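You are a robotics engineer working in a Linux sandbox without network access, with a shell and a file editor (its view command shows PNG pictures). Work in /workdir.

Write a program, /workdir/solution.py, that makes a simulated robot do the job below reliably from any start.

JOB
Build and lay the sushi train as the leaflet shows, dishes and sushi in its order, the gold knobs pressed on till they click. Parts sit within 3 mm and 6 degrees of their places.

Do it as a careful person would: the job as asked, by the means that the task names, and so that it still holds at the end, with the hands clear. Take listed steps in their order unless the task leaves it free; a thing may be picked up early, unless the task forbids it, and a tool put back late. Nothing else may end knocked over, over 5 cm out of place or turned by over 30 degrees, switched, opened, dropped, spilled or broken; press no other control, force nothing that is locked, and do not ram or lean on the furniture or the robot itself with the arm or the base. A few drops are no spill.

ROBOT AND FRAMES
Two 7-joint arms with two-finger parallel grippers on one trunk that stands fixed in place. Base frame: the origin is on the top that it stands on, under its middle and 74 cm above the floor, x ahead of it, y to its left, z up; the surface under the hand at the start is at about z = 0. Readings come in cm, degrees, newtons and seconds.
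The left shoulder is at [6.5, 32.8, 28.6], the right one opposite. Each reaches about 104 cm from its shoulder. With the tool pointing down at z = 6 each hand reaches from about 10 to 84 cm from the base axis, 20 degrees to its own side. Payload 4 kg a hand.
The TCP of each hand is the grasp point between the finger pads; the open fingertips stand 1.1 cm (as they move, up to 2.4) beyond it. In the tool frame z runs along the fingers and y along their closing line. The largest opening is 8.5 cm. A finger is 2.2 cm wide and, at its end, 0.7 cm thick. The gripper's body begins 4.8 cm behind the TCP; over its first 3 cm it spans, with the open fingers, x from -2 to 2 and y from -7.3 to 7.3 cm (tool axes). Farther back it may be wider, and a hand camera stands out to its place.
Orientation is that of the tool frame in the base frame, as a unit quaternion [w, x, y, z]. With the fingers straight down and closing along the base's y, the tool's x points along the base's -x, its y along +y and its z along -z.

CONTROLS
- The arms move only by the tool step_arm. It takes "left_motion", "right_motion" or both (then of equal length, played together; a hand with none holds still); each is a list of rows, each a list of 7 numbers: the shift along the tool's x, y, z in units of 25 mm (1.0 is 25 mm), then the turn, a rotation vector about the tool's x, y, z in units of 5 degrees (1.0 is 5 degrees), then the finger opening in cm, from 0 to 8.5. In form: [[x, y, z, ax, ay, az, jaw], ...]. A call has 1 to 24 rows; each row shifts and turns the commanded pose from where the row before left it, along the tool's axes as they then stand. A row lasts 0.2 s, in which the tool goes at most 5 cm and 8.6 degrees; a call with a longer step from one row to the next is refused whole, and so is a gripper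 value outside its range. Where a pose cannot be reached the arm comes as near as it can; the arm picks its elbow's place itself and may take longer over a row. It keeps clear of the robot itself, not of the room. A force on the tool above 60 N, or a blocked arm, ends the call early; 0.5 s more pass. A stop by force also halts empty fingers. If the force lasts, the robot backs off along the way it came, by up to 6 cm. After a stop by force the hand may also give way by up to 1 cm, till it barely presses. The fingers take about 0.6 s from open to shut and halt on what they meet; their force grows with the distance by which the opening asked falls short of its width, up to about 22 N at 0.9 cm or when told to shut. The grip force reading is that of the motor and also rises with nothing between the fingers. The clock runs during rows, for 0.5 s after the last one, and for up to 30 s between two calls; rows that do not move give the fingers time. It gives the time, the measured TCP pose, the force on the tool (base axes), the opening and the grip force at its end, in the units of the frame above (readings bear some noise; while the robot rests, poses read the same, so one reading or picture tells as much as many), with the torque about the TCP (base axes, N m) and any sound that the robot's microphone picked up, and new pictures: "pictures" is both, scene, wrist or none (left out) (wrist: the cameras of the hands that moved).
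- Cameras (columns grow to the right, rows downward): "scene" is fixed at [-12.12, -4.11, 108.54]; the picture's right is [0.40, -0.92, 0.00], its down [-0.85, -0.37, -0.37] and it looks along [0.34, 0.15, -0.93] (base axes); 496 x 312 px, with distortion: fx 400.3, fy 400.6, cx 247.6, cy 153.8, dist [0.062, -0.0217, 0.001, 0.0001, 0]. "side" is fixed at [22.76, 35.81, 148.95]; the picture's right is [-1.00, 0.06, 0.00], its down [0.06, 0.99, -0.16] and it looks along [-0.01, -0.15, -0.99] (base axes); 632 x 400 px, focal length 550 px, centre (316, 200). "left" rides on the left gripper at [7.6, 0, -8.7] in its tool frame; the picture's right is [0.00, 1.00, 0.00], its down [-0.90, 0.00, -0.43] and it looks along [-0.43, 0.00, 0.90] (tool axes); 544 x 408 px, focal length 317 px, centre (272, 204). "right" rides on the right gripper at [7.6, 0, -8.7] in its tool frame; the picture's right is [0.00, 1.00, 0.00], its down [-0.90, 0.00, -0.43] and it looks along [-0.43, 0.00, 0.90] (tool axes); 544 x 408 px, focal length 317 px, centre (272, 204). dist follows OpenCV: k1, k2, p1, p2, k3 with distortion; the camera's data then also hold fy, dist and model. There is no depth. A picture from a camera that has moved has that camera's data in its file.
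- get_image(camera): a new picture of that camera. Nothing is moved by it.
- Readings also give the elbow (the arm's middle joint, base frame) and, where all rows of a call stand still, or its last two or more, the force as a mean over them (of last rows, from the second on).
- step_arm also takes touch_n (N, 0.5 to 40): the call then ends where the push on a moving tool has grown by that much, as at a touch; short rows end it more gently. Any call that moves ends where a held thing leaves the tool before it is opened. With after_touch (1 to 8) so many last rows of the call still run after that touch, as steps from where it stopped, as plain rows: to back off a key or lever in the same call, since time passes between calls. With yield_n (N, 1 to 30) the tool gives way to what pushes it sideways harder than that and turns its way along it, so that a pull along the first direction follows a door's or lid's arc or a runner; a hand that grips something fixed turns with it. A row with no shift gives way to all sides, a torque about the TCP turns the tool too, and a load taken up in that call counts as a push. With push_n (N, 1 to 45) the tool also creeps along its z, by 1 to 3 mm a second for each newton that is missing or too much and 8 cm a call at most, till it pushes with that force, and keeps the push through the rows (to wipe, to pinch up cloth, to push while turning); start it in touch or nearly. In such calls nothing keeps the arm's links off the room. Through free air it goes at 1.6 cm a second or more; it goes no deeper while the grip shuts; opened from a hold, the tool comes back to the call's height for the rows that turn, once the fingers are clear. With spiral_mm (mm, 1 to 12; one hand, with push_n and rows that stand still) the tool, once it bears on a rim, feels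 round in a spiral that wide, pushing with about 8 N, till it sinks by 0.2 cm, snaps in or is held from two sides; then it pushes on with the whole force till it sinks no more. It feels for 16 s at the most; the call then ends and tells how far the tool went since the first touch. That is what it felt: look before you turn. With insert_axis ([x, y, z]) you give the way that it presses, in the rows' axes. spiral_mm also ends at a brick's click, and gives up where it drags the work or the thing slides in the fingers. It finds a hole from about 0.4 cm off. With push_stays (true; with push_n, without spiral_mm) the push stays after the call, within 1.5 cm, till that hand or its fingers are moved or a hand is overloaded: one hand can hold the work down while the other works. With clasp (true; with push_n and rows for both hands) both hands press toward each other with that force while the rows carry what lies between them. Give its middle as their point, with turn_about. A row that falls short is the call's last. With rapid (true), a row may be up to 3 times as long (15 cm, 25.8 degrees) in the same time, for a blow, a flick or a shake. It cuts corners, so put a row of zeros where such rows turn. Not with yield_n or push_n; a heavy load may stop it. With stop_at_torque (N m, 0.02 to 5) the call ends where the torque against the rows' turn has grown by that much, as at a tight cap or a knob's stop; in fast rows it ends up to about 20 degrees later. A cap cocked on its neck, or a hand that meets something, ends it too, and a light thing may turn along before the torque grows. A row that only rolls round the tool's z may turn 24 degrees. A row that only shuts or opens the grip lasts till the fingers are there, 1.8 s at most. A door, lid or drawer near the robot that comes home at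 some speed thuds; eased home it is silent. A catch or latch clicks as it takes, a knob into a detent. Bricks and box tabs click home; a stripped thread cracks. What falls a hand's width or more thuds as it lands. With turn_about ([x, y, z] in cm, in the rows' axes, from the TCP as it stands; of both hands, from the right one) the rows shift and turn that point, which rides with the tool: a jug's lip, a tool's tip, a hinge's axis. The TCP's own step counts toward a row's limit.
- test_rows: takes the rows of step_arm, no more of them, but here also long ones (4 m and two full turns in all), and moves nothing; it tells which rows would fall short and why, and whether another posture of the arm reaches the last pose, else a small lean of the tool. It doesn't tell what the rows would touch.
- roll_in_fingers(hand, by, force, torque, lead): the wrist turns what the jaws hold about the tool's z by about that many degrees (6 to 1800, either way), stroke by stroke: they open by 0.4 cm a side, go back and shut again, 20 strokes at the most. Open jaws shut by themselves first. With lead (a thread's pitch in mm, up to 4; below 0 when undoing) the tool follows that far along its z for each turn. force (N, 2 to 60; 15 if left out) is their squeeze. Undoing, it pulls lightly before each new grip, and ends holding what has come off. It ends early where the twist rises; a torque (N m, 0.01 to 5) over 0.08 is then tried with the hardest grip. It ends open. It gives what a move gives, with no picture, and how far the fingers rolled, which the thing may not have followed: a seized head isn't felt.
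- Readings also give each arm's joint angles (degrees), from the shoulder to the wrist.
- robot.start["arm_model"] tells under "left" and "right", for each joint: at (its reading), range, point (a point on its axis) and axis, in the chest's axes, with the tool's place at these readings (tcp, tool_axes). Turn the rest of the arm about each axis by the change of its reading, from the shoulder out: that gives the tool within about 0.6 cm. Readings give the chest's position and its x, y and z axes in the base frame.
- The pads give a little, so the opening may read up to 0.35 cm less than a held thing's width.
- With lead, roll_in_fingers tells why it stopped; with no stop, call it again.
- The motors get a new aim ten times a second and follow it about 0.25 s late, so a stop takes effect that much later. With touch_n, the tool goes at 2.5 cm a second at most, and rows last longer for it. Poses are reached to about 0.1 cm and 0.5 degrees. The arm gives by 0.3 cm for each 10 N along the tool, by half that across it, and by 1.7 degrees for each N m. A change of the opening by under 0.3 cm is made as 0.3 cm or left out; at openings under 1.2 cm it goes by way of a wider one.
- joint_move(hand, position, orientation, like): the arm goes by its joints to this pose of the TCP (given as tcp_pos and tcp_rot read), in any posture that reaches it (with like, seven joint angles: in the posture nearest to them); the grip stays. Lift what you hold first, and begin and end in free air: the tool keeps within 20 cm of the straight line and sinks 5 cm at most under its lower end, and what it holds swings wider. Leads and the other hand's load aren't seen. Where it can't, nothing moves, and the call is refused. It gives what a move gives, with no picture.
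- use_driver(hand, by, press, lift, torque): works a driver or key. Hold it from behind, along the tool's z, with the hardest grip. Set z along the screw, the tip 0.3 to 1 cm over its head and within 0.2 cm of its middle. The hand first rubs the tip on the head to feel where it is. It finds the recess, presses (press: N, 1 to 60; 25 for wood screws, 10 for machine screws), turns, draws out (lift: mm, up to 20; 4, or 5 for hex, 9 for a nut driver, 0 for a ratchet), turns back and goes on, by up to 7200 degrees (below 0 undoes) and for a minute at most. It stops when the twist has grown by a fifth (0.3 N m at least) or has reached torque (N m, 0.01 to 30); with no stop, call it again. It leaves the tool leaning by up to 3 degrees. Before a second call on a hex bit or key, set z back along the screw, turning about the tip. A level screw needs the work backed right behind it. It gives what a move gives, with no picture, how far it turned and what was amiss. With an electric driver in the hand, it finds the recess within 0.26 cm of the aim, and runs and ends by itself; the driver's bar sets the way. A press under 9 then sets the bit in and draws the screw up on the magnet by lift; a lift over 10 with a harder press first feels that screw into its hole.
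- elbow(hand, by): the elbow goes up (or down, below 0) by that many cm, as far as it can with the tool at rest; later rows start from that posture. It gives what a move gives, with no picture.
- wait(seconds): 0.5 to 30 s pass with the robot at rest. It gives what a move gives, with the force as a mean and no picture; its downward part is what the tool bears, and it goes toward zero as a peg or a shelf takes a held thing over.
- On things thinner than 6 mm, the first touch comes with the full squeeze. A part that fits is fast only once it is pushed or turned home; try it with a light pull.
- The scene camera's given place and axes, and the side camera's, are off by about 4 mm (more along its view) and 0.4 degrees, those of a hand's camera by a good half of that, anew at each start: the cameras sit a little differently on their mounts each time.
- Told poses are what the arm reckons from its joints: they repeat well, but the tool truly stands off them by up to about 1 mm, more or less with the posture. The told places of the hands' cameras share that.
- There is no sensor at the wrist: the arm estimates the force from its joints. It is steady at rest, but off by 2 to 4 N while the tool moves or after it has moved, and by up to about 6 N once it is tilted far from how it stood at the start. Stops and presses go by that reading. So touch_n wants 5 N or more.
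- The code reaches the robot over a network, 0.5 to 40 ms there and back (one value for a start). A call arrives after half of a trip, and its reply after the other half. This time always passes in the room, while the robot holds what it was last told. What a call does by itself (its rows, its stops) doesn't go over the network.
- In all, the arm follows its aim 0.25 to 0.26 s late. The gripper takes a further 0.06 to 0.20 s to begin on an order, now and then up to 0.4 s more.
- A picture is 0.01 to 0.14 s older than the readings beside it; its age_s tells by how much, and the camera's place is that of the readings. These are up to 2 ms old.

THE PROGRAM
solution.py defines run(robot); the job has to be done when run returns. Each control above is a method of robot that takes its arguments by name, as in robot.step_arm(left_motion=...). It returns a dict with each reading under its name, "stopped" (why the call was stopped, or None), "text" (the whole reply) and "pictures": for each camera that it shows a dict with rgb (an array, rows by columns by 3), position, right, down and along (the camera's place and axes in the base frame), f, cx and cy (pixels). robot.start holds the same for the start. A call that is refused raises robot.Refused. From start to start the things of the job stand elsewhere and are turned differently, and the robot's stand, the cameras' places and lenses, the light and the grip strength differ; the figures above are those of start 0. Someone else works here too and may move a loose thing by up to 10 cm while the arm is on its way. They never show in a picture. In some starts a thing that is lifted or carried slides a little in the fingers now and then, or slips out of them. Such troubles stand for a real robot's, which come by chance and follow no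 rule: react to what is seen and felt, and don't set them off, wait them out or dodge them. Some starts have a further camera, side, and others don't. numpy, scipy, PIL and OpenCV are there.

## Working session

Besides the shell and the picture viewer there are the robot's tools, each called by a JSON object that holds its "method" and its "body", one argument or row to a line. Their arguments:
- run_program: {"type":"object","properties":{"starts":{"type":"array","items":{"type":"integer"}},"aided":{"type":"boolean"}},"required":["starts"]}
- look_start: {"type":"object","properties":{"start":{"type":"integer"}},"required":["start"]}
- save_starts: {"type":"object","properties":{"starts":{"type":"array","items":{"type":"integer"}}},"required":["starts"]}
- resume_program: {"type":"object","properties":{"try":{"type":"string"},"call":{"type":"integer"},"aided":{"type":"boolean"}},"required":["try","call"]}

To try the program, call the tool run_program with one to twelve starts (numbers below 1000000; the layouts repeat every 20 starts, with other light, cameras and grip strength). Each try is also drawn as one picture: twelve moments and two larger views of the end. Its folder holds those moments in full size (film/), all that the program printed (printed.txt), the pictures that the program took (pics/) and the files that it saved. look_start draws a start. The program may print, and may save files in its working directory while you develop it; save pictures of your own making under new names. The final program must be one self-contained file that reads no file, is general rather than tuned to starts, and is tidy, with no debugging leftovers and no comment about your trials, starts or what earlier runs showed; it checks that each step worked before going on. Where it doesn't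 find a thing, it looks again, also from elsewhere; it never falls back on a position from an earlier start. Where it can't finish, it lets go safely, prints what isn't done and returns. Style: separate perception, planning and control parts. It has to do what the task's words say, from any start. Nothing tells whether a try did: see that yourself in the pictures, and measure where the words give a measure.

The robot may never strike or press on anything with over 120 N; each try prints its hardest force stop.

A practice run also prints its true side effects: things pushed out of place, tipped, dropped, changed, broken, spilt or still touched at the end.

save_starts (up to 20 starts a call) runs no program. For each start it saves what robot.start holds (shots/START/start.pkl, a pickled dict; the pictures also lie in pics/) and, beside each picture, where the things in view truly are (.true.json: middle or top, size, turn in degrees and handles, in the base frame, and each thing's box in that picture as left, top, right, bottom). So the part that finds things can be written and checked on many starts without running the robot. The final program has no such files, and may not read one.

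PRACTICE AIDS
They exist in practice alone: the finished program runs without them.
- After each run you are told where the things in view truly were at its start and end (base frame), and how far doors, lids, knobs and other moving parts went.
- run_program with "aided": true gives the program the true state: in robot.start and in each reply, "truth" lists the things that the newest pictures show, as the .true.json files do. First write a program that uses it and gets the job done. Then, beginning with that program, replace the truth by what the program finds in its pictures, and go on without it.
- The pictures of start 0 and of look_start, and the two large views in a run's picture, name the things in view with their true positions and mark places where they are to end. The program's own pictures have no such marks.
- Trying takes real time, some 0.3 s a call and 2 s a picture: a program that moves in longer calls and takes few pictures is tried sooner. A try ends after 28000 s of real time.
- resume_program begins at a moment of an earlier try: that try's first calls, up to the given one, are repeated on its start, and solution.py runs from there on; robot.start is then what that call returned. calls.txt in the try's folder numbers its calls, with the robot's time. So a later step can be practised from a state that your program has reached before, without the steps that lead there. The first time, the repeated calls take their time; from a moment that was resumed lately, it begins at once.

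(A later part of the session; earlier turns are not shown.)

```bash
cd /workdir && cat src/40_views.py src/45_paints.py
```

```text
# ======================================================================================
# Perception: pictures, and outlines fitted to their edges
# ======================================================================================

Outline = namedtuple('Outline', 'points tangents normals mixes')
Outline.__doc__ = """Points on edges; along each normal this mix of a view's layers falls."""

BRIGHTER, BLUER, GREENER, PALER = np.diag([1, 1, -0.2, 0.2])
WHOLE = np.s_[0:9999, 0:9999]


def sample(image, pixels):
    """Values of an image at pixel coordinates (... x 2)."""
    flat = (pixels.reshape(-1, 2) - 0.5).astype(np.float32)
    grid = np.resize(flat, (len(flat) // 1024 + 1, 1024, 2))
    values = cv2.remap(image, grid, None, cv2.INTER_LINEAR, borderMode=cv2.BORDER_CONSTANT)
    return values.reshape(-1, *image.shape[2:])[:len(flat)].reshape(pixels.shape[:-1] + image.shape[2:])


def tones_of(image):
    """Each pixel's log brightness, and its log red and log blue over its green."""
    red, green, blue = np.moveaxis(np.log(image + np.float32(0.03)), -1, 0)
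    return np.stack([(red + green + blue) / 3, red - green, blue - green], -1)


def told_camera(picture):
    axes = np.stack([picture['right'], picture['down'], picture['along']], 1)
    return shift(*picture['position']) @ spin(Rotation.from_matrix(axes).as_rotvec(degrees=True))


class View:
    """A picture, the pose of its camera and the pieces of the robot that may be in the way."""

    def __init__(self, picture, camera, robot_solids=()):
        self.camera, self.robot_solids = camera, list(robot_solids)
        self.focal, self.centre = picture['f'], np.array([picture['cx'], picture['cy']])
        self.image = cv2.GaussianBlur(picture['rgb'].astype(np.float32) / 255, (0, 0), 0.7)
        self.size = np.array(self.image.shape[1::-1])
        self.layers = np.dstack([self.image.mean(-1), self.image[..., 2], tones_of(self.image)[..., 1:]])
        self.grid = self.rays(np.stack(np.meshgrid(*map(np.arange, self.size)), -1) + 0.5).astype(np.float32)

    def depth_of(self, points):
        return (points - origin(self.camera)) @ self.camera[:3, 2]

    def project(self, points):
        local = (points - origin(self.camera)) @ self.camera[:3, :3]
        return self.centre + self.focal * local[..., :2] / np.maximum(local[..., 2:], 0.5)

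    def shows(self, point):
        return (np.abs(self.project(point) - self.size / 2) < self.size / 2 - 10).all()

    def rays(self, pixels):
        slopes = (pixels - self.centre) / self.focal
        return np.concatenate([slopes, np.ones_like(slopes[..., :1])], -1) @ self.camera[:3, :3].T

    def on_level(self, pixels, height):
        """The points at a height that the pixels show."""
        rays = self.rays(pixels)
        return origin(self.camera) + rays * ((height - self.camera[2, 3]) / np.minimum(rays[..., 2], -0.02))[..., None]

    def window(self, points, within=WHOLE):
        """The rows and columns that hold the points, or None if they are out of sight."""
        pixels = self.project(points)
        low = np.maximum(pixels.min(0), [within[1].start, within[0].start]).astype(int)
        high = np.min([pixels.max(0) + 1, [within[1].stop, within[0].stop], self.size], axis=0).astype(int)
        if (low < high).all() and self.depth_of(points).max() > 0.5:
            return np.s_[low[1]:high[1], low[0]:high[0]]
        return None

    def depths(self, solids, within=WHOLE):
        """For each pixel, how far along the camera's axis the nearest of the solids is."""
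        depths = np.full(self.image.shape[:2], np.inf, np.float32)
        for solid in solids:
            window = self.window(solid_corners(solid), within)
            if window:
                depths[window] = np.minimum(depths[window], ray_entries(solid, origin(self.camera), self.grid[window]))
        return depths[within]

    def silhouettes(self, solids, margin=0):
        return grown(np.isfinite(self.depths(solids)), margin)

    def hidden(self, solids=()):
        return self.silhouettes(self.robot_solids + list(solids), 2)


def grown(mask, margin):
    return cv2.dilate(mask.astype(np.uint8), np.ones((2 * margin + 1,) * 2, np.uint8)) > 0


def joined(outlines):
    return Outline(*map(np.concatenate, zip(*outlines)))


def line_outline(start, end, count, normal, mix):
    points = np.linspace(start, end, count)
    return Outline(points, *(np.tile(row, (count, 1)) for row in (unit(points[-1] - points[0]), normal, mix)))


def ring_outline(radius, height, mix, centre=(0, 0), count=24):
    normals = circle(1, 0, count)
    return Outline(circle(radius, height, count, centre), np.cross(EZ, normals), normals, np.tile(mix, (count, 1)))


def find_edges(view, outline, pose, reach, hidden):
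    """For each outline point in plain sight: its index, the pixel of its edge and the edge's normal."""
    points = apply(pose, outline.points)
    pixels = view.project(points)
    along = unit(view.project(points + 0.01 * outline.tangents @ pose[:3, :3].T) - pixels)
    across = along[:, ::-1] * [1, -1]
    outward = view.project(points + 0.01 * outline.normals @ pose[:3, :3].T) - pixels
    across *= np.sign((outward * across).sum(1))[:, None]
    steps = np.arange(-reach - 0.5, reach + 0.6, 0.25)
    probes = pixels[:, None] + steps[:, None] * across[:, None]
    values = (sample(view.layers, probes) * outline.mixes[:, None]).sum(-1)
    falls = (values[:, :-2] - values[:, 2:]) * 2
    peak = falls[:, 1:-1].argmax(1) + 1
    before, top, after = (falls[np.arange(len(peak)), peak + k] for k in (-1, 0, 1))
    offsets = steps[peak + 1] + 0.125 * np.clip((before - after) / (before - 2 * top + after - 1e-9), -1, 1)
    plain = sample((~hidden).astype(np.float32), probes).min(1) > 0.99
    index = np.flatnonzero(plain & (top > 0.008) & (top >= before) & (top >= after))
    return index, (pixels + offsets[:, None] * across)[index], across[index]


def nudge(change):
    return shift(*np.moveaxis(change[..., :3], -1, 0)) @ spin(change[..., 3:])


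def fit_outline(sights, pose, spread, reaches):
    """The pose that lays outlines on the edges of views, and how many of their points then lie on an edge.

    sights: triples of a view, an outline and a mask of hidden pixels; spread: how far the pose may be
    off in its own three shifts and three turns; reaches: how many pixels each round searches.
    """
    change, spread = np.zeros(6), np.maximum(spread, 1e-4)
    for reach in reaches:
        edges = [find_edges(view, outline, pose @ nudge(change), reach, hidden) for view, outline, hidden in sights]
        for _ in range(3):
            trials = pose @ nudge(change + np.eye(7, 6, -1) * 1e-3)
            misses = np.hstack([((view.project(apply(trials, outline.points[index])) - pixels) * across).sum(-1)
                                for (view, outline, _), (index, pixels, across) in zip(sights, edges)])
            slopes = (misses[1:] - misses[0]) * 1e3
            weighted = slopes / (1 + (misses[0] / (reach / 4)) ** 2) / 0.4 ** 2
            change -= np.linalg.solve(weighted @ slopes.T + np.diag(spread ** -2.0),
                                      weighted @ misses[0] + change / spread ** 2)
    return pose @ nudge(change), int((np.abs(misses[0]) < 0.7).sum())


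def pad_outline(opening):
    """The edges of the dark pads as the hand's own camera sees them, in the tool frame."""
    tip, inner, x = fingertip(opening) + 0.04, opening / 2 + 0.01, PAD_HALF_WIDTH
    slope = np.arctan2(CAMERA_MOUNT[0, 3] - x, tip - CAMERA_MOUNT[2, 3])
    nose = np.array([x, 0, tip]) + PAD_CORNER * np.array([np.cos(slope) - 1, 0, np.sin(slope) - 1])
    lines = []
    for s in (-1, 1):
        y, back = s * inner, s * (inner + PAD_THICKNESS)
        lines += [(nose + [0, y + 0.2 * s, 0], nose + [0, y + 0.5 * s, 0], 4, EZ),
                  ((-0.6, y, tip), (0.6, y, tip), 7, -s * EY),
                  ((-x, y, tip - 0.6), (-x, y, tip - 3.3), 12, -s * EY),
                  ((x, back, tip - 0.4), (x, back, tip - 0.8), 3, s * EY),
                  ((x, y + 0.22 * s, tip - PAD_LENGTH), (x, y + 0.5 * s, tip - PAD_LENGTH), 4, EZ)]
    return joined(line_outline(*line, -BRIGHTER) for line in lines)


def calibrate_camera(pictures, opening):
    """A camera's pose on its hand, from how the pads appear in some of its pictures."""
    views, back = [View(picture, np.eye(4)) for picture in pictures], inverse(CAMERA_MOUNT)
    points, tangents, normals, mixes = pad_outline(opening)
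    outline = Outline(apply(back, points), tangents @ back[:3, :3].T, normals @ back[:3, :3].T, mixes)
    pose, count = fit_outline([(view, outline, view.hidden()) for view in views], np.eye(4),
                              np.array([0.2, 0.2, 0.3, 0.2, 0.2, 0.2]) / len(views) ** 0.5, (14, 10, 6, 4, 3, 2, 2))
    if count < 0.35 * len(points) * len(views):
        raise Setback('the fingers are not seen where they should be')
    return CAMERA_MOUNT @ inverse(pose)


@lru_cache(maxsize=None)
def belt_outline():
    """The edges of the white slats and of the sockets, in the base's frame."""
    slats = [(np.array([s * BELT_RADIUS, k - 7.5, BELT_TOP]), s * EX) for s in (-1, 1) for k in range(16)]
    slats += [(np.array([0, np.sign(way[1]) * BASE_HALF_LENGTH, BELT_TOP]) + BELT_RADIUS * way, way)
              for way in circle(1, 0, 32) if abs(way[1]) > 0.1]
    lines = []
    for middle, way in slats:
        if np.linalg.norm(middle[:2] - SEATS, axis=1).min() > 2.1:
            side = np.cross(EZ, way)
            for s in (-1, 1):
                flank, end = middle + 0.31 * s * side, middle + 1.6 * s * way
                lines += [line_outline(flank - 0.4 * way, flank + 1.1 * way, 4, s * side, BRIGHTER),
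                          line_outline(end - 0.12 * side, end + 0.12 * side, 2, s * way, BLUER)]
    return joined(lines + [ring_outline(0.54, SOCKET_TOP, -BRIGHTER, (0, y)) for y in (-POST_Y, POST_Y)])


def board_outline(eye):
    """The border between the green board and the table as seen from a point, both in the board's frame."""
    lines = []
    for normal in circle(1, 0, 4).round():
        along, half = np.cross(EZ, normal), np.r_[BOARD_HALF, 0]
        middle, reach = normal * half, along * (half - 0.5)
        middle[2] = BOARD_TOP if (eye - middle) @ normal < 0 else 0
        lines.append(line_outline(middle - reach, middle + reach, int(2 * np.abs(reach).sum()), normal, GREENER))
    return joined(lines)


def leaflet_outline():
    """The leaflet's lower edge and the lower ends of its sides, from the middle of that edge."""
    half, slope = LEAFLET_SIZE[1] / 2, turn('y', -LEAFLET_SLOPE)[:3, 0]
    return joined([line_outline(-half * EY, half * EY, 42, -EX, PALER)]
                  + [line_outline(s * half * EY, s * half * EY + 5 * slope, 12, s * EY, PALER) for s in (-1, 1)])


def contrast(view, outline, poses, gap):
    """For each pose, the sum of how clearly the picture falls across the outline, from a gap inside to one outside."""
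    plain = (~view.hidden()).astype(np.float32)
    inside, outside = (view.project(apply(poses, outline.points + s * gap * outline.normals)) for s in (-1, 1))
    falls = ((sample(view.layers, inside) - sample(view.layers, outside)) * outline.mixes).sum(-1)
    return (np.clip(falls / 0.06, -1, 1) * (sample(plain, inside) * sample(plain, outside) > 0.99)).sum(-1)


def spread_over(pose, xs, ys, headings):
    x, y, heading = np.array(list(product(xs, ys, headings))).T
    return pose @ shift(x, y) @ turn('z', heading)


def find_board(view):
    """The board's rough pose from an overview of the table, or None."""
    pose = shift(35, 0)
    for step, count in ((2.0, 12), (0.5, 4)):
        steps = step * np.arange(-count, count + 1)
        poses = spread_over(pose, steps[np.abs(steps) < 17], steps, 2 * steps[np.abs(steps) < 11])
        outline = board_outline(apply(inverse(pose), origin(view.camera)))
        scores = contrast(view, Outline(*(field[::2] for field in outline)), poses, 0.5 + step / 2)
        pose = poses[scores.argmax()]
    return pose if scores.max() > 25 else None


def fit_board(views, board):
    sights = [(view, board_outline(apply(inverse(board), origin(view.camera))), view.hidden(placed(board, BASE_SOLIDS[:1])))
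              for view in views]
    return fit_outline(sights, board, [1.5, 1.5, 0, 0, 0, 2], (16, 12, 8, 4, 3, 2))[0]


def fit_base(view, base, solids=()):
    """The belt base's pose as one view shows it, or None if too little of it is seen."""
    pose, count = fit_outline([(view, belt_outline(), view.hidden(solids))], base, [0.3, 0.3, 0, 0, 0, 1.0], (4, 3, 2, 2))
    return pose if count > 60 else None


def find_leaflet(views, board):
    """The pose of the middle of the leaflet's lower edge, which runs along the far side of the board."""
    poses = spread_over(board, np.arange(16, 24, 0.4), np.arange(-12, 12), np.arange(-8, 9))
    scores = sum(contrast(view, leaflet_outline(), poses, 0.4) for view in views)
    return poses[scores.argmax()] if scores.max() > 20 else board @ shift(BOARD_HALF[0] + 2.4)
# ======================================================================================
# Perception: colours
# ======================================================================================

# Each paint is a mix of Gaussians over tones (see tones_of) in shade, light and gloss: in hundredths, the
# mean and the lower triangle of the covariance's Cholesky factor, with the board balanced to BOARD_COLOUR.
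PAINTS = {
    'beetroot': ((-150, 102, 38, 47, -32, 22, -14, 16, 6), (-117, 116, 57, 16, -8, 15, -5, 11, 3),
                 (-76, 64, 24, 24, -17, 11, -9, 6, 3)),
    'black': ((-253, 5, -14, 47, -1, 14, -2, 3, 11), (-183, 18, -26, 43, -1, 8, 1, -15, 11),
              (-123, 6, -4, 54, -3, 3, 1, 0, 3)),
    'blue': ((-192, -41, 32, 45, 2, 23, -3, -13, 14), (-114, -29, 29, 56, 13, 10, -11, -6, 5),
             (-91, -47, 37, 27, 9, 10, -4, -3, 3)),
    'board': ((-183, -23, -29, 43, -1, 5, 5, -2, 5), (-95, -21, -19, 17, 0, 2, 1, 0, 2),
              (-95, -21, -19, 17, 0, 2, 1, 0, 2)),
    'cap': ((-90, 13, -29, 43, -5, 5, 10, -4, 5), (-29, 2, -14, 21, -3, 8, 2, -1, 3),
            (-10, 4, -10, 16, -1, 4, 1, -3, 3)),
    'card': ((-189, 35, -79, 33, -1, 7, 2, -6, 12), (-114, 24, -59, 34, -2, 4, 6, -5, 7),
             (-85, 22, -54, 26, -2, 3, 5, -3, 6)),
    'carrot': ((-138, 83, -135, 37, -11, 7, 7, -13, 23), (-82, 64, -102, 16, -3, 7, 15, -6, 16),
               (-64, 50, -58, 25, -8, 12, 9, -10, 11)),
    'cucumber': ((-175, -56, -132, 33, 8, 9, 13, 12, 13), (-127, -54, -123, 19, 2, 4, 5, 9, 8),
                 (-90, -38, -76, 21, 5, 6, 12, 11, 6)),
    'egg': ((-122, 24, -115, 55, -8, 5, 23, -6, 23), (-73, 19, -119, 27, -2, 3, 12, -3, 10),
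            (-41, 12, -76, 17, -2, 5, 11, -5, 15)),
    'fixture': ((-143, 26, -54, 58, -7, 7, 15, -13, 11), (-57, 19, -40, 18, -1, 3, 1, -1, 3),
                (-24, 6, -11, 27, -2, 4, 3, -3, 6)),
    'gold': ((-168, 18, -121, 28, 3, 11, 11, -24, 22), (-143, 35, -151, 22, 0, 5, 7, -5, 9),
             (-94, 24, -98, 51, -10, 6, 30, -13, 15)),
    'green': ((-197, -51, -85, 46, 11, 14, 8, 10, 15), (-114, -43, -74, 28, 0, 5, 4, 3, 5),
              (-72, -30, -47, 33, 11, 7, 18, 11, 4)),
    'ink': ((-296, 38, -34, 24, 8, 15, -12, -5, 11), (-238, 41, -65, 28, -2, 8, -2, -3, 15),
            (-205, 31, -62, 31, -4, 7, 8, -15, 12)),
    'nori': ((-312, -11, -18, 18, -1, 7, -2, 4, 6), (-284, -8, -34, 24, 0, 17, -4, -1, 10),
             (-233, -8, -46, 33, 4, 19, 6, -8, 13)),
    'red': ((-226, 148, -32, 36, 5, 32, -10, 2, 10), (-165, 132, -34, 36, -17, 39, 6, 9, 15),
            (-113, 110, -20, 42, -35, 17, 9, -4, 5)),
    'rice': ((-124, 10, -30, 28, 1, 9, 3, -4, 7), (-106, 6, -23, 40, 0, 5, 6, -1, 5),
             (-26, 5, -12, 23, -1, 3, 2, -1, 3)),
    'soy': ((-257, 17, -39, 41, 7, 16, -12, -4, 10), (-197, 5, -34, 43, 1, 21, 4, -3, 5),
            (-142, 28, -48, 53, -9, 6, 14, -5, 11)),
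    'table': ((-125, 27, -54, 48, -5, 4, 9, -3, 5), (-64, 20, -41, 24, -2, 3, 3, -2, 3),
              (-42, 16, -37, 17, -2, 4, 2, -2, 3)),
    'white': ((-102, 7, -22, 28, 1, 6, 4, -1, 5), (-29, 5, -13, 22, -1, 5, 2, -1, 3),
              (-12, 4, -9, 15, -1, 3, 2, -2, 3)),
    'wood': ((-131, 31, -81, 22, 0, 4, 6, -3, 6), (-95, 25, -62, 28, -2, 5, 7, -7, 5),
             (-55, 21, -50, 20, -1, 4, 3, -3, 4)),
}
BOARD_COLOUR = np.array([0.36, 0.45, 0.37])
TONE_AXES = (np.arange(-3.5, 0.45, 0.1), np.arange(-1.2, 2.6, 0.02), np.arange(-2.2, 1.0, 0.02))
SURE = 3.0


@lru_cache(maxsize=None)
def paint_table(paints):
    """The log density of any of these paints, for each cell of the grid of tones."""
    if ' ' in paints:
        return np.max([paint_table(paint) for paint in paints.split()], axis=0)
    density = 0.004
    for row in np.float32(PAINTS[paints]) / 100:
        light, red, blue = (np.float32(axis) - mean for axis, mean in zip(np.ix_(*TONE_AXES), row))
        light = light / row[3]
        red = (red - row[4] * light) / row[5]
        blue = (blue - row[6] * light - row[7] * red) / row[8]
        density = density + (1 + (light ** 2 + red ** 2 + blue ** 2) / 12) ** -7.5 / (45 * row[3] * row[5] * row[8])
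    return np.log(density).ravel()


def white_balance(views, board):
    """Gains that bring the lit board, in views of one camera, to its known colour."""
    seen = [view.image[view.silhouettes([box(raised(board, BOARD_TOP), *(BOARD_HALF - 1), 0.01)])
                       & ~view.hidden(placed(board, BASE_SOLIDS[:1]))][::7] for view in views]
    seen = np.concatenate(seen)
    if len(seen) < 500:
        raise Setback('too little of the board is seen to judge colours')
    tones = tones_of(seen)
    return BOARD_COLOUR / np.percentile(seen[np.abs(tones[:, 1] - np.median(tones[:, 1])) < 0.12], 70, axis=0)


class Sight:
    """A view read in terms of paints, with what the empty work place would show in it."""

    def __init__(self, view, gains, scene):
        self.view = view
        tones = np.moveaxis(tones_of(view.image * np.float32(gains)), -1, 0)
        steps = [np.rint((tone - axis[0]) / (axis[1] - axis[0])).astype(int) for tone, axis in zip(tones, TONE_AXES)]
        self.cells = np.ravel_multi_index(steps, [len(axis) for axis in TONE_AXES], 'clip')
        board, fixtures = view.depths(placed(scene.board, [BOARD])), view.depths(scene.fixtures())
        room, robot = view.depths(scene.room()), view.depths(view.robot_solids)
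        self.depths = np.min([board, fixtures, room + 1.5, robot], axis=0)
        board, fixtures = np.isfinite(board), np.isfinite(fixtures) | view.silhouettes(placed(scene.board, [LABEL]))
        self.background = paint_table(' '.join(PAINTS))[self.cells] - 4.5
        for zone, paints, margin, rarity in (
                (~board, 'table', 2, 0), (board, 'board', 2, 0), (fixtures, 'fixture wood white ink', 2, 0),
                (np.isfinite(room), 'white card ink', 4, 0), (np.isfinite(robot), 'black white ink', 2, 0),
                (view.silhouettes(placed(scene.base, BASE_SOLIDS[:1])), 'nori', 45, 0.7)):
            self.explain(self.background, self.cells, grown(zone, margin), paints, rarity)

    @staticmethod
    def explain(background, cells, zone, paints, rarity=0.0):
        background[zone] = np.maximum(background[zone], paint_table(paints)[cells[zone]] - rarity)

    def evidence(self, paints, others=(), window=WHOLE):
        """Maps of how much each pixel speaks for each paint, and the depth of what may hide a part."""
        cells, background, depths = self.cells[window], self.background[window].copy(), self.depths[window]
        for part in others:
            if self.view.window(apply(part.pose, part.hull), window):
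                covered = self.view.depths(part.solids(), window)
                self.explain(background, cells, grown(np.isfinite(covered), 2), part.paints)
                depths = np.minimum(depths, covered)
        return [np.clip(paint_table(paint)[cells] - background, -SURE, SURE) for paint in paints], depths
```

```bash
cd /workdir && cat src/50_finding.py src/55_eyes.py
```

```text
# ======================================================================================
# Perception: finding the parts
# ======================================================================================

Match = namedtuple('Match', 'pose quality merit area')
Match.__doc__ = """quality: near 1 where all that is seen of a part looks like it, below 0 where it is not there;
merit: the evidence summed over its pixels, less a share for an unlikely pose; area: the number of those pixels."""

FOUND = 0.2
RANDOM = np.random.default_rng(0)
FLAT, LEANING = np.array([1, 1, 0, 0, 0, 1.0]), np.array([1, 1, 0, 1, 1, 1.0])


def merit(match):
    return match.merit


class Judge:
    """Scores poses of one part, near a given place, against what some sights show."""

    def __init__(self, part, sights, scene, centre, slack=2.0):
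        self.part, self.scene, self.windows = part, scene, []
        space = solid_corners(box(shift(*centre), *[part.radius + slack] * 2, min(part.radius, 5.5) + 1))
        for sight in sights:
            window = sight.view.window(space)
            if window and sight.view.depth_of(centre) < 45:
                maps, depths = sight.evidence(part.surfaces, scene.others(part), window)
                maps = np.pad([cv2.GaussianBlur(values, (0, 0), 1.0) for values in maps], ((0, 0), (1, 1), (1, 1)))
                corner = np.array([window[1].start, window[0].start])
                self.windows.append((sight.view, corner - 1, maps, np.pad(depths + 0.15, 1)))

    def scores(self, poses, skin):
        scores, areas = np.zeros((2, len(poses)))
        for view, corner, maps, depths in self.windows:
            to_camera = inverse(view.camera) @ poses
            facing = np.float32(origin(inverse(to_camera))) @ skin.facets.T - (skin.facets * skin.points).sum(1)
            front = facing.max(0) > 0
            to_camera = np.float32(to_camera[:, :3])
            x, y, z = np.moveaxis(to_camera[..., :3] @ skin.points[front].T + to_camera[..., 3:], 1, 0)
            scale = np.float32(view.focal) / np.maximum(z, 1)
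            columns, rows = (np.clip(across * scale + np.float32(middle), 0, size - 1).astype(np.int32)
                             for across, middle, size in zip((x, y), view.centre - corner, depths.shape[::-1]))
            cells = rows * depths.shape[1] + columns
            pixels = np.maximum(facing[:, front], 0) * scale ** 3 * (z < depths.take(cells))
            scores += (pixels * maps.take(cells + skin.surfaces[front] * depths.size)).sum(1) / view.focal
            areas += pixels.sum(1) / view.focal
        points = apply(poses, self.part.hull[::2])
        sunken = (self.scene.level(points, 0.25 if skin is self.part.fine else 0.55) > points[..., 2] + 0.3).mean(1)
        return scores / SURE - 2 * sunken * areas, areas

    def match(self, pose):
        (score,), (area,) = self.scores(pose[None], self.part.fine)
        tilt, steepest = tilt_of(pose), 85 if self.part.kind.name == 'dish' else 110
        oddness = 0.03 * ((tilt > 1) + (not self.rests_flat(pose))) + 0.05 * (tilt > steepest)
        return Match(pose, score / (area + 120), score - oddness * area, area)

    def rests_flat(self, pose):
        return any(abs(tilt_of(pose) - np.linalg.norm(rest)) < 1e-3 for rest in self.part.kind.rests)

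    def settled(self, poses):
        """The poses let down onto what lies beneath them."""
        points = apply(poses, self.part.hull)
        return raised(poses, (self.scene.level(points, 0.1) - points[..., 2]).max(-1))

    def refine(self, pose, spread, skin, rounds=7, settle=False, axes=shift(), stiffness=0.0):
        """The best match near a pose, by the cross-entropy method.

        spread: how far to search in shifts along, and turns about, the axes; stiffness: the share of the
        best possible score that a change by the whole spread costs.
        """
        spread, axes = np.array(spread, float), moved_to(axes, 0)

        def posed(changes):
            changes = changes * spread
            turned = axes @ spin(changes[:, 3:]) @ axes.T @ moved_to(pose, 0)
            poses = moved_to(turned, origin(pose) + apply(axes, changes[:, :3]))
            return self.settled(poses) if settle else poses

        mean, covariance = np.zeros(6), np.eye(6)
        for _ in range(rounds):
            noise = RANDOM.normal(size=(12 + 4 * np.count_nonzero(spread), 6)) @ np.linalg.cholesky(covariance).T
            changes = (mean + np.vstack([noise, -noise])) * (spread != 0)
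            scores, areas = self.scores(posed(changes), skin)
            costs = stiffness * areas.max() * (changes ** 2).sum(1) - scores
            best = changes[np.argsort(costs)[:len(changes) // 5]]
            covariance = 0.3 * covariance + 0.7 * (best - mean).T @ (best - mean) / len(best) + 1e-6 * np.eye(6)
            mean = best.mean(0)
        return self.match(posed(mean[None])[0])

    def spread(self, reach, angle):
        return np.array([reach] * 3 + [angle * min(1, 3 / self.part.radius)] * 3)

    def best_of(self, poses, tries=2):
        """The best match that grows from these resting poses; beside an edge the part may also lean."""
        scores = self.scores(poses, self.part.rough)[0]
        starts = [np.where(tilt_of(poses) < 1, scores, -np.inf).argmax()]
        for _ in range(tries):
            starts.append(scores.argmax())
            differences = np.abs(poses - poses[starts[-1]])
            scores[(differences[:, :3, 2].max(1) < 0.7) & (differences[:, :3, 3].max(1) < 1.2)] = -np.inf
        matches = [self.refine(poses[k], self.spread(0.4, 15) * FLAT, self.part.rough, 5) for k in set(starts)]
        match = max(matches, key=merit)
        if self.scene.near_step(self.part, match.pose) and match.quality > -0.3:
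            return max(match, self.leaning(match.pose), key=merit)
        return match

    def leaning(self, pose):
        """The best match near a pose if the part may be tilted; a dish can come to rest at any tilt."""
        turns = moved_to(pose, 0)[None]
        if self.part.kind.name == 'dish':
            tilt, heading = np.array(list(product(range(0, 81, 16), range(0, 360, 30)))).T
            turns = turn('z', heading) @ turn('y', tilt)
        elif self.part.radius > 3:
            slopes = np.outer((-7, 0, 7), np.cross(EZ, pose[:3, 0 if self.part.kind is SIGN else 2]))
            turns = spin(slopes) @ turns
        places = origin(pose) + np.vstack([np.zeros(3), circle(0.6, 0, 6)])
        poses = self.settled(np.concatenate([moved_to(turns, place) for place in places]))
        scores, matches = self.scores(poses, self.part.rough)[0], []
        for _ in range(3):
            start = poses[scores.argmax()]
            matches.append(self.refine(start, self.spread(0.3, 12) * LEANING, self.part.rough, settle=True))
            scores -= 1e6 * (poses[:, :3, 2] @ start[:3, 2] > 0.85) * np.exp(-distance(poses, start) / 4)
        return max(matches, key=merit)

    def polished(self, pose):
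        """The exact match near a pose that is about right."""
        if self.rests_flat(pose):
            return self.refine(pose, self.spread(0.12, 5) * FLAT, self.part.fine, 6)
        return self.refine(pose, self.spread(0.1, 4), self.part.fine, 8, stiffness=0.002)

    def tracked(self, pose):
        """The exact match of a part whose tilt is known."""
        free = [1, 1, not self.rests_flat(pose), 0, 0, self.part.kind.period > 0 or tilt_of(pose) > 1]
        return self.refine(pose, self.spread(0.14, 4) * free, self.part.fine, 7, stiffness=0.001)


def levelled(kind, pose):
    """The same pose of a part, but with a round one turned about its axis so that its y is level."""
    if kind.period:
        return pose
    tilt = tilt_of(pose)
    axis = -pose[:3, 2] if kind.flips and tilt > 135 else pose[:3, 2]
    heading = heading_of(axis) if tilt % 180 > 1e-3 else 0.0
    return moved_to(turn('z', heading) @ turn('y', np.degrees(np.arccos(np.clip(axis[2], -1, 1)))), origin(pose))


def resting_poses(part, scene, view, pixel, mark):
    """The ways in which a part may rest on something level, so that a point of it shows at a pixel."""
    headings = np.arange(0, 360, 20 if part.radius < 3 else 4)
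    turns = np.concatenate([turn('z', headings if part.kind.period or rest[0] % 180 else headings[:1]) @ spin(rest)
                            for rest in part.kind.rests])
    offsets, drops, found = apply(turns, mark), apply(turns, part.hull)[..., 2].min(1), []
    for level in (0.0, BOARD_TOP, DECK_TOP, BELT_TOP):
        poses = moved_to(turns, view.on_level(pixel, level - drops + offsets[:, 2]) - offsets)
        borne = (scene.level(origin(poses)[:, None] + circle(0.7, 0, 8)) == level).any(1)
        found.append(poses[borne & (scene.level(origin(poses), 0.6) <= level)])
    return np.concatenate(found)


def sightings(part, sights, scene, count=5):
    """Sets of resting poses, one for each spot of the sights where one of the part's marks may be seen."""
    found = []
    for mark, paint, size in part.kind.marks:
        spots, kept = [], []
        for sight in sights:
            (values,), _ = sight.evidence([paint], scene.others(part))
            width = int(size * sight.view.focal / (sight.view.camera[2, 3] - 2)) | 1
            values = cv2.GaussianBlur(cv2.blur(values, (width, width)), (0, 0), 1 + width / 6)
            rows, columns = np.nonzero((values == cv2.dilate(values, np.ones((width + 8,) * 2))) & (values > 0.1 * SURE))
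            spots += [(value, sight.view, pixel) for pixel, value in zip(np.c_[columns, rows] + 0.5, values[rows, columns])]
        for _, view, pixel in sorted(spots, key=lambda spot: -spot[0]):
            place = view.on_level(pixel, 2.5)
            if (len(kept) < count and (np.abs(apply(inverse(scene.board), place)[:2]) < SEARCH_HALF).all()
                    and all(np.linalg.norm(place - earlier) > 1.5 for earlier in kept)):
                kept.append(place)
                found.append(resting_poses(part, scene, view, pixel, mark))
    return [poses for poses in found if len(poses)]


def overlap(part, pose, other, other_pose):
    return clearance(placed(pose, part.kind.solids), apply(other_pose, other.rough.points), 0.0, 2.0) < 1.0


def find_part(part, sights, scene):
    """The best match for a part anywhere in the sights, or None; posts are looked for in their holders first."""
    for x, y in HOLDERS if part.kind is POST else ():
        pose = scene.board @ shift(x, y, BOARD_TOP + POST.height / 2)
        if all(distance(pose, other.pose) > 1 for other in scene.others(part)):
            match = Judge(part, sights, scene, origin(pose)).refine(pose, FLAT * 0.15, part.rough, 4)
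            if match.quality > FOUND:
                return match
    matches = []
    for poses in sightings(part, sights, scene):
        places = origin(poses)
        centre = (places.min(0) + places.max(0)) / 2
        matches.append(Judge(part, sights, scene, centre, 1.5 + np.abs(places - centre).max()).best_of(poses))
    rivals = [[other for other in matches if overlap(part, match.pose, part, other.pose)] for match in matches]
    return max((max(group, key=merit) for group in rivals), key=lambda match: match.quality, default=None)


def find_parts(parts, sights, scene, least=FOUND):
    """Give poses to the parts that the sights show; of rivals for a spot, the one that explains most wins."""
    matches = {part: find_part(part, sights, scene) for part in parts}
    while True:
        seen = [part for part, match in matches.items() if match and match.quality > least]
        if not seen:
            return
        clearest = max(seen, key=lambda part: matches[part].quality)
        chosen = max((part for part in seen if overlap(clearest, matches[clearest].pose, part, matches[part].pose)),
                     key=lambda part: matches[part].merit)
        chosen.pose, chosen.inspected = levelled(chosen.kind, matches.pop(chosen).pose), False
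        for part, match in matches.items():
            if match and overlap(chosen, chosen.pose, part, match.pose):
                matches[part] = find_part(part, sights, scene)


def inspect_part(part, sights, scene):
    """The exact match of a part at about the place where it is believed to be, however it may lie there."""
    judge, view = Judge(part, sights, scene, origin(part.pose), 3.0), sights[-1].view
    poses = resting_poses(part, scene, view, view.project(origin(part.pose)), np.zeros(3))
    matches = [judge.polished(part.pose)] + [judge.polished(judge.best_of(poses, 3).pose) for _ in poses[:1]]
    return max(matches, key=merit)
# ======================================================================================
# Perception: keeping the scene up to date
# ======================================================================================

Shot = namedtuple('Shot', 'hand picture tool solids')
Shot.__doc__ = """A picture of a hand's camera, with the tool's pose and the pieces of the robot that it may show."""

CLEAR = 0.38


class Eyes:
    """Turns pictures into knowledge of the scene. It keeps the sights taken since anything last moved."""

    def __init__(self, arms, scene):
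        self.arms, self.scene = arms, scene
        self.mounts, self.gains, self.sights = {}, {}, []

    def overview(self):
        """Find the board roughly with whichever of the fixed cameras shows it."""
        solids = TRUNK + MOUNTS + [solid for hand in HANDS for solid in arm_solids(hand, self.arms.joints(hand))]
        for name in ('scene', 'side'):
            picture = self.arms.reply['pictures'].get(name)
            board = None if picture is None else find_board(View(picture, told_camera(picture), solids))
            if board is not None:
                self.scene.board = self.scene.base = board
                self.scene.leaflet = board @ shift(BOARD_HALF[0] + 1.5)
                return True
        return False

    def shot(self, hand):
        picture = self.arms.reply['pictures'][hand]
        tool = moved_to(told_camera(picture) @ inverse(CAMERA_MOUNT), origin(self.arms.tool(hand)))
        solids = (placed(tool, finger_solids(self.arms.width(hand))) + TRUNK + MOUNTS
                  + arm_solids(hand, self.arms.joints(hand))[:1]
                  + arm_solids(other(hand), self.arms.joints(other(hand))))
        return Shot(hand, picture, tool, solids)

    def view(self, shot):
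        return View(shot.picture, shot.tool @ self.mounts[shot.hand], shot.solids)

    def learn_site(self, shots):
        """Calibrate both cameras and find board, leaflet, base and parts, from shots taken with open jaws."""
        scene = self.scene
        for hand in HANDS:
            pictures = [shot.picture for shot in shots if shot.hand == hand]
            self.mounts[hand] = calibrate_camera(pictures, self.arms.width(hand))
        views = [self.view(shot) for shot in shots]
        scene.board = scene.base = fit_board(views, scene.board)
        scene.leaflet = find_leaflet(views, scene.board)
        bases = [base for base in (fit_base(view, scene.base) for view in views) if base is not None]
        if not bases:
            raise Setback('the belt base is not seen')
        scene.base = min(bases, key=lambda base: distance(base, np.mean(bases, 0)))
        for hand in HANDS:
            self.gains[hand] = white_balance([v for v, shot in zip(views, shots) if shot.hand == hand], scene.board)
        self.sights = [Sight(view, self.gains[shot.hand], scene) for view, shot in zip(views, shots)]
        self.find(FOUND)

    def note(self, shot, held=()):
        """Take in a new shot; loose parts that it does not show where they were are looked for afresh.

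        held: the solids of a part in the hand.
        """
        view = self.view(shot._replace(solids=shot.solids + list(held)))
        sight = Sight(view, self.gains[shot.hand], self.scene)
        self.sights = self.sights[-12:] + [sight]
        for part in self.scene.others():
            if not part.done and view.shows(origin(part.pose)) and self.is_gone(part, sight):
                part.pose, self.sights = None, [sight]
        return sight

    def is_gone(self, part, sight):
        judge = Judge(part, [sight], self.scene, origin(part.pose))
        match = judge.match(part.pose)
        return match.area > 150 and match.quality < 0.05 and judge.tracked(part.pose).quality < 0.05

    def forget(self):
        """Drop the sights, as something has been moved."""
        self.sights = []

    def missing(self):
        return [part for part in self.scene.parts if part.pose is None]

    def find(self, least):
        find_parts(self.missing(), self.sights, self.scene, least)

    def inspect(self, part, sights):
        """Work out how a part lies, from close sights of it."""
        match = inspect_part(part, sights, self.scene)
        part.pose = levelled(part.kind, match.pose)
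        if match.quality < FOUND / 2:
            part.pose, self.sights = None, self.sights[-1:]
            raise Setback(f'the {part.name} is not where it was seen')

    def track(self, part, pose, sights):
        """The exact pose of a part that lies about as given, or None if it is not there."""
        match = Judge(part, sights, self.scene, origin(pose)).tracked(pose)
        return match.pose if match.quality > FOUND / 2 else None

    def fit_base(self, sight):
        """Bring the base's pose into line with what a hand sees from where it is."""
        solids = [solid for part in self.scene.others() for solid in part.solids()]
        base = fit_base(sight.view, self.scene.base, solids)
        if base is not None:
            self.scene.base = base

    def hold(self, grasp, shot):
        """How a part lies in the fingers: between the pads it can only slide and swing."""
        sight = Sight(self.view(shot), self.gains[shot.hand], self.scene)
        pose = shot.tool @ grasp.hold
        judge = Judge(grasp.part, [sight], self.scene, origin(pose))
        before = judge.match(pose)
        after = judge.refine(pose, judge.spread(0.3, 6) * [1, 0, 1, 0, 1, 0], grasp.part.fine, 8,
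                             axes=shot.tool, stiffness=0.01)
        return inverse(shot.tool) @ after.pose, before, after
```

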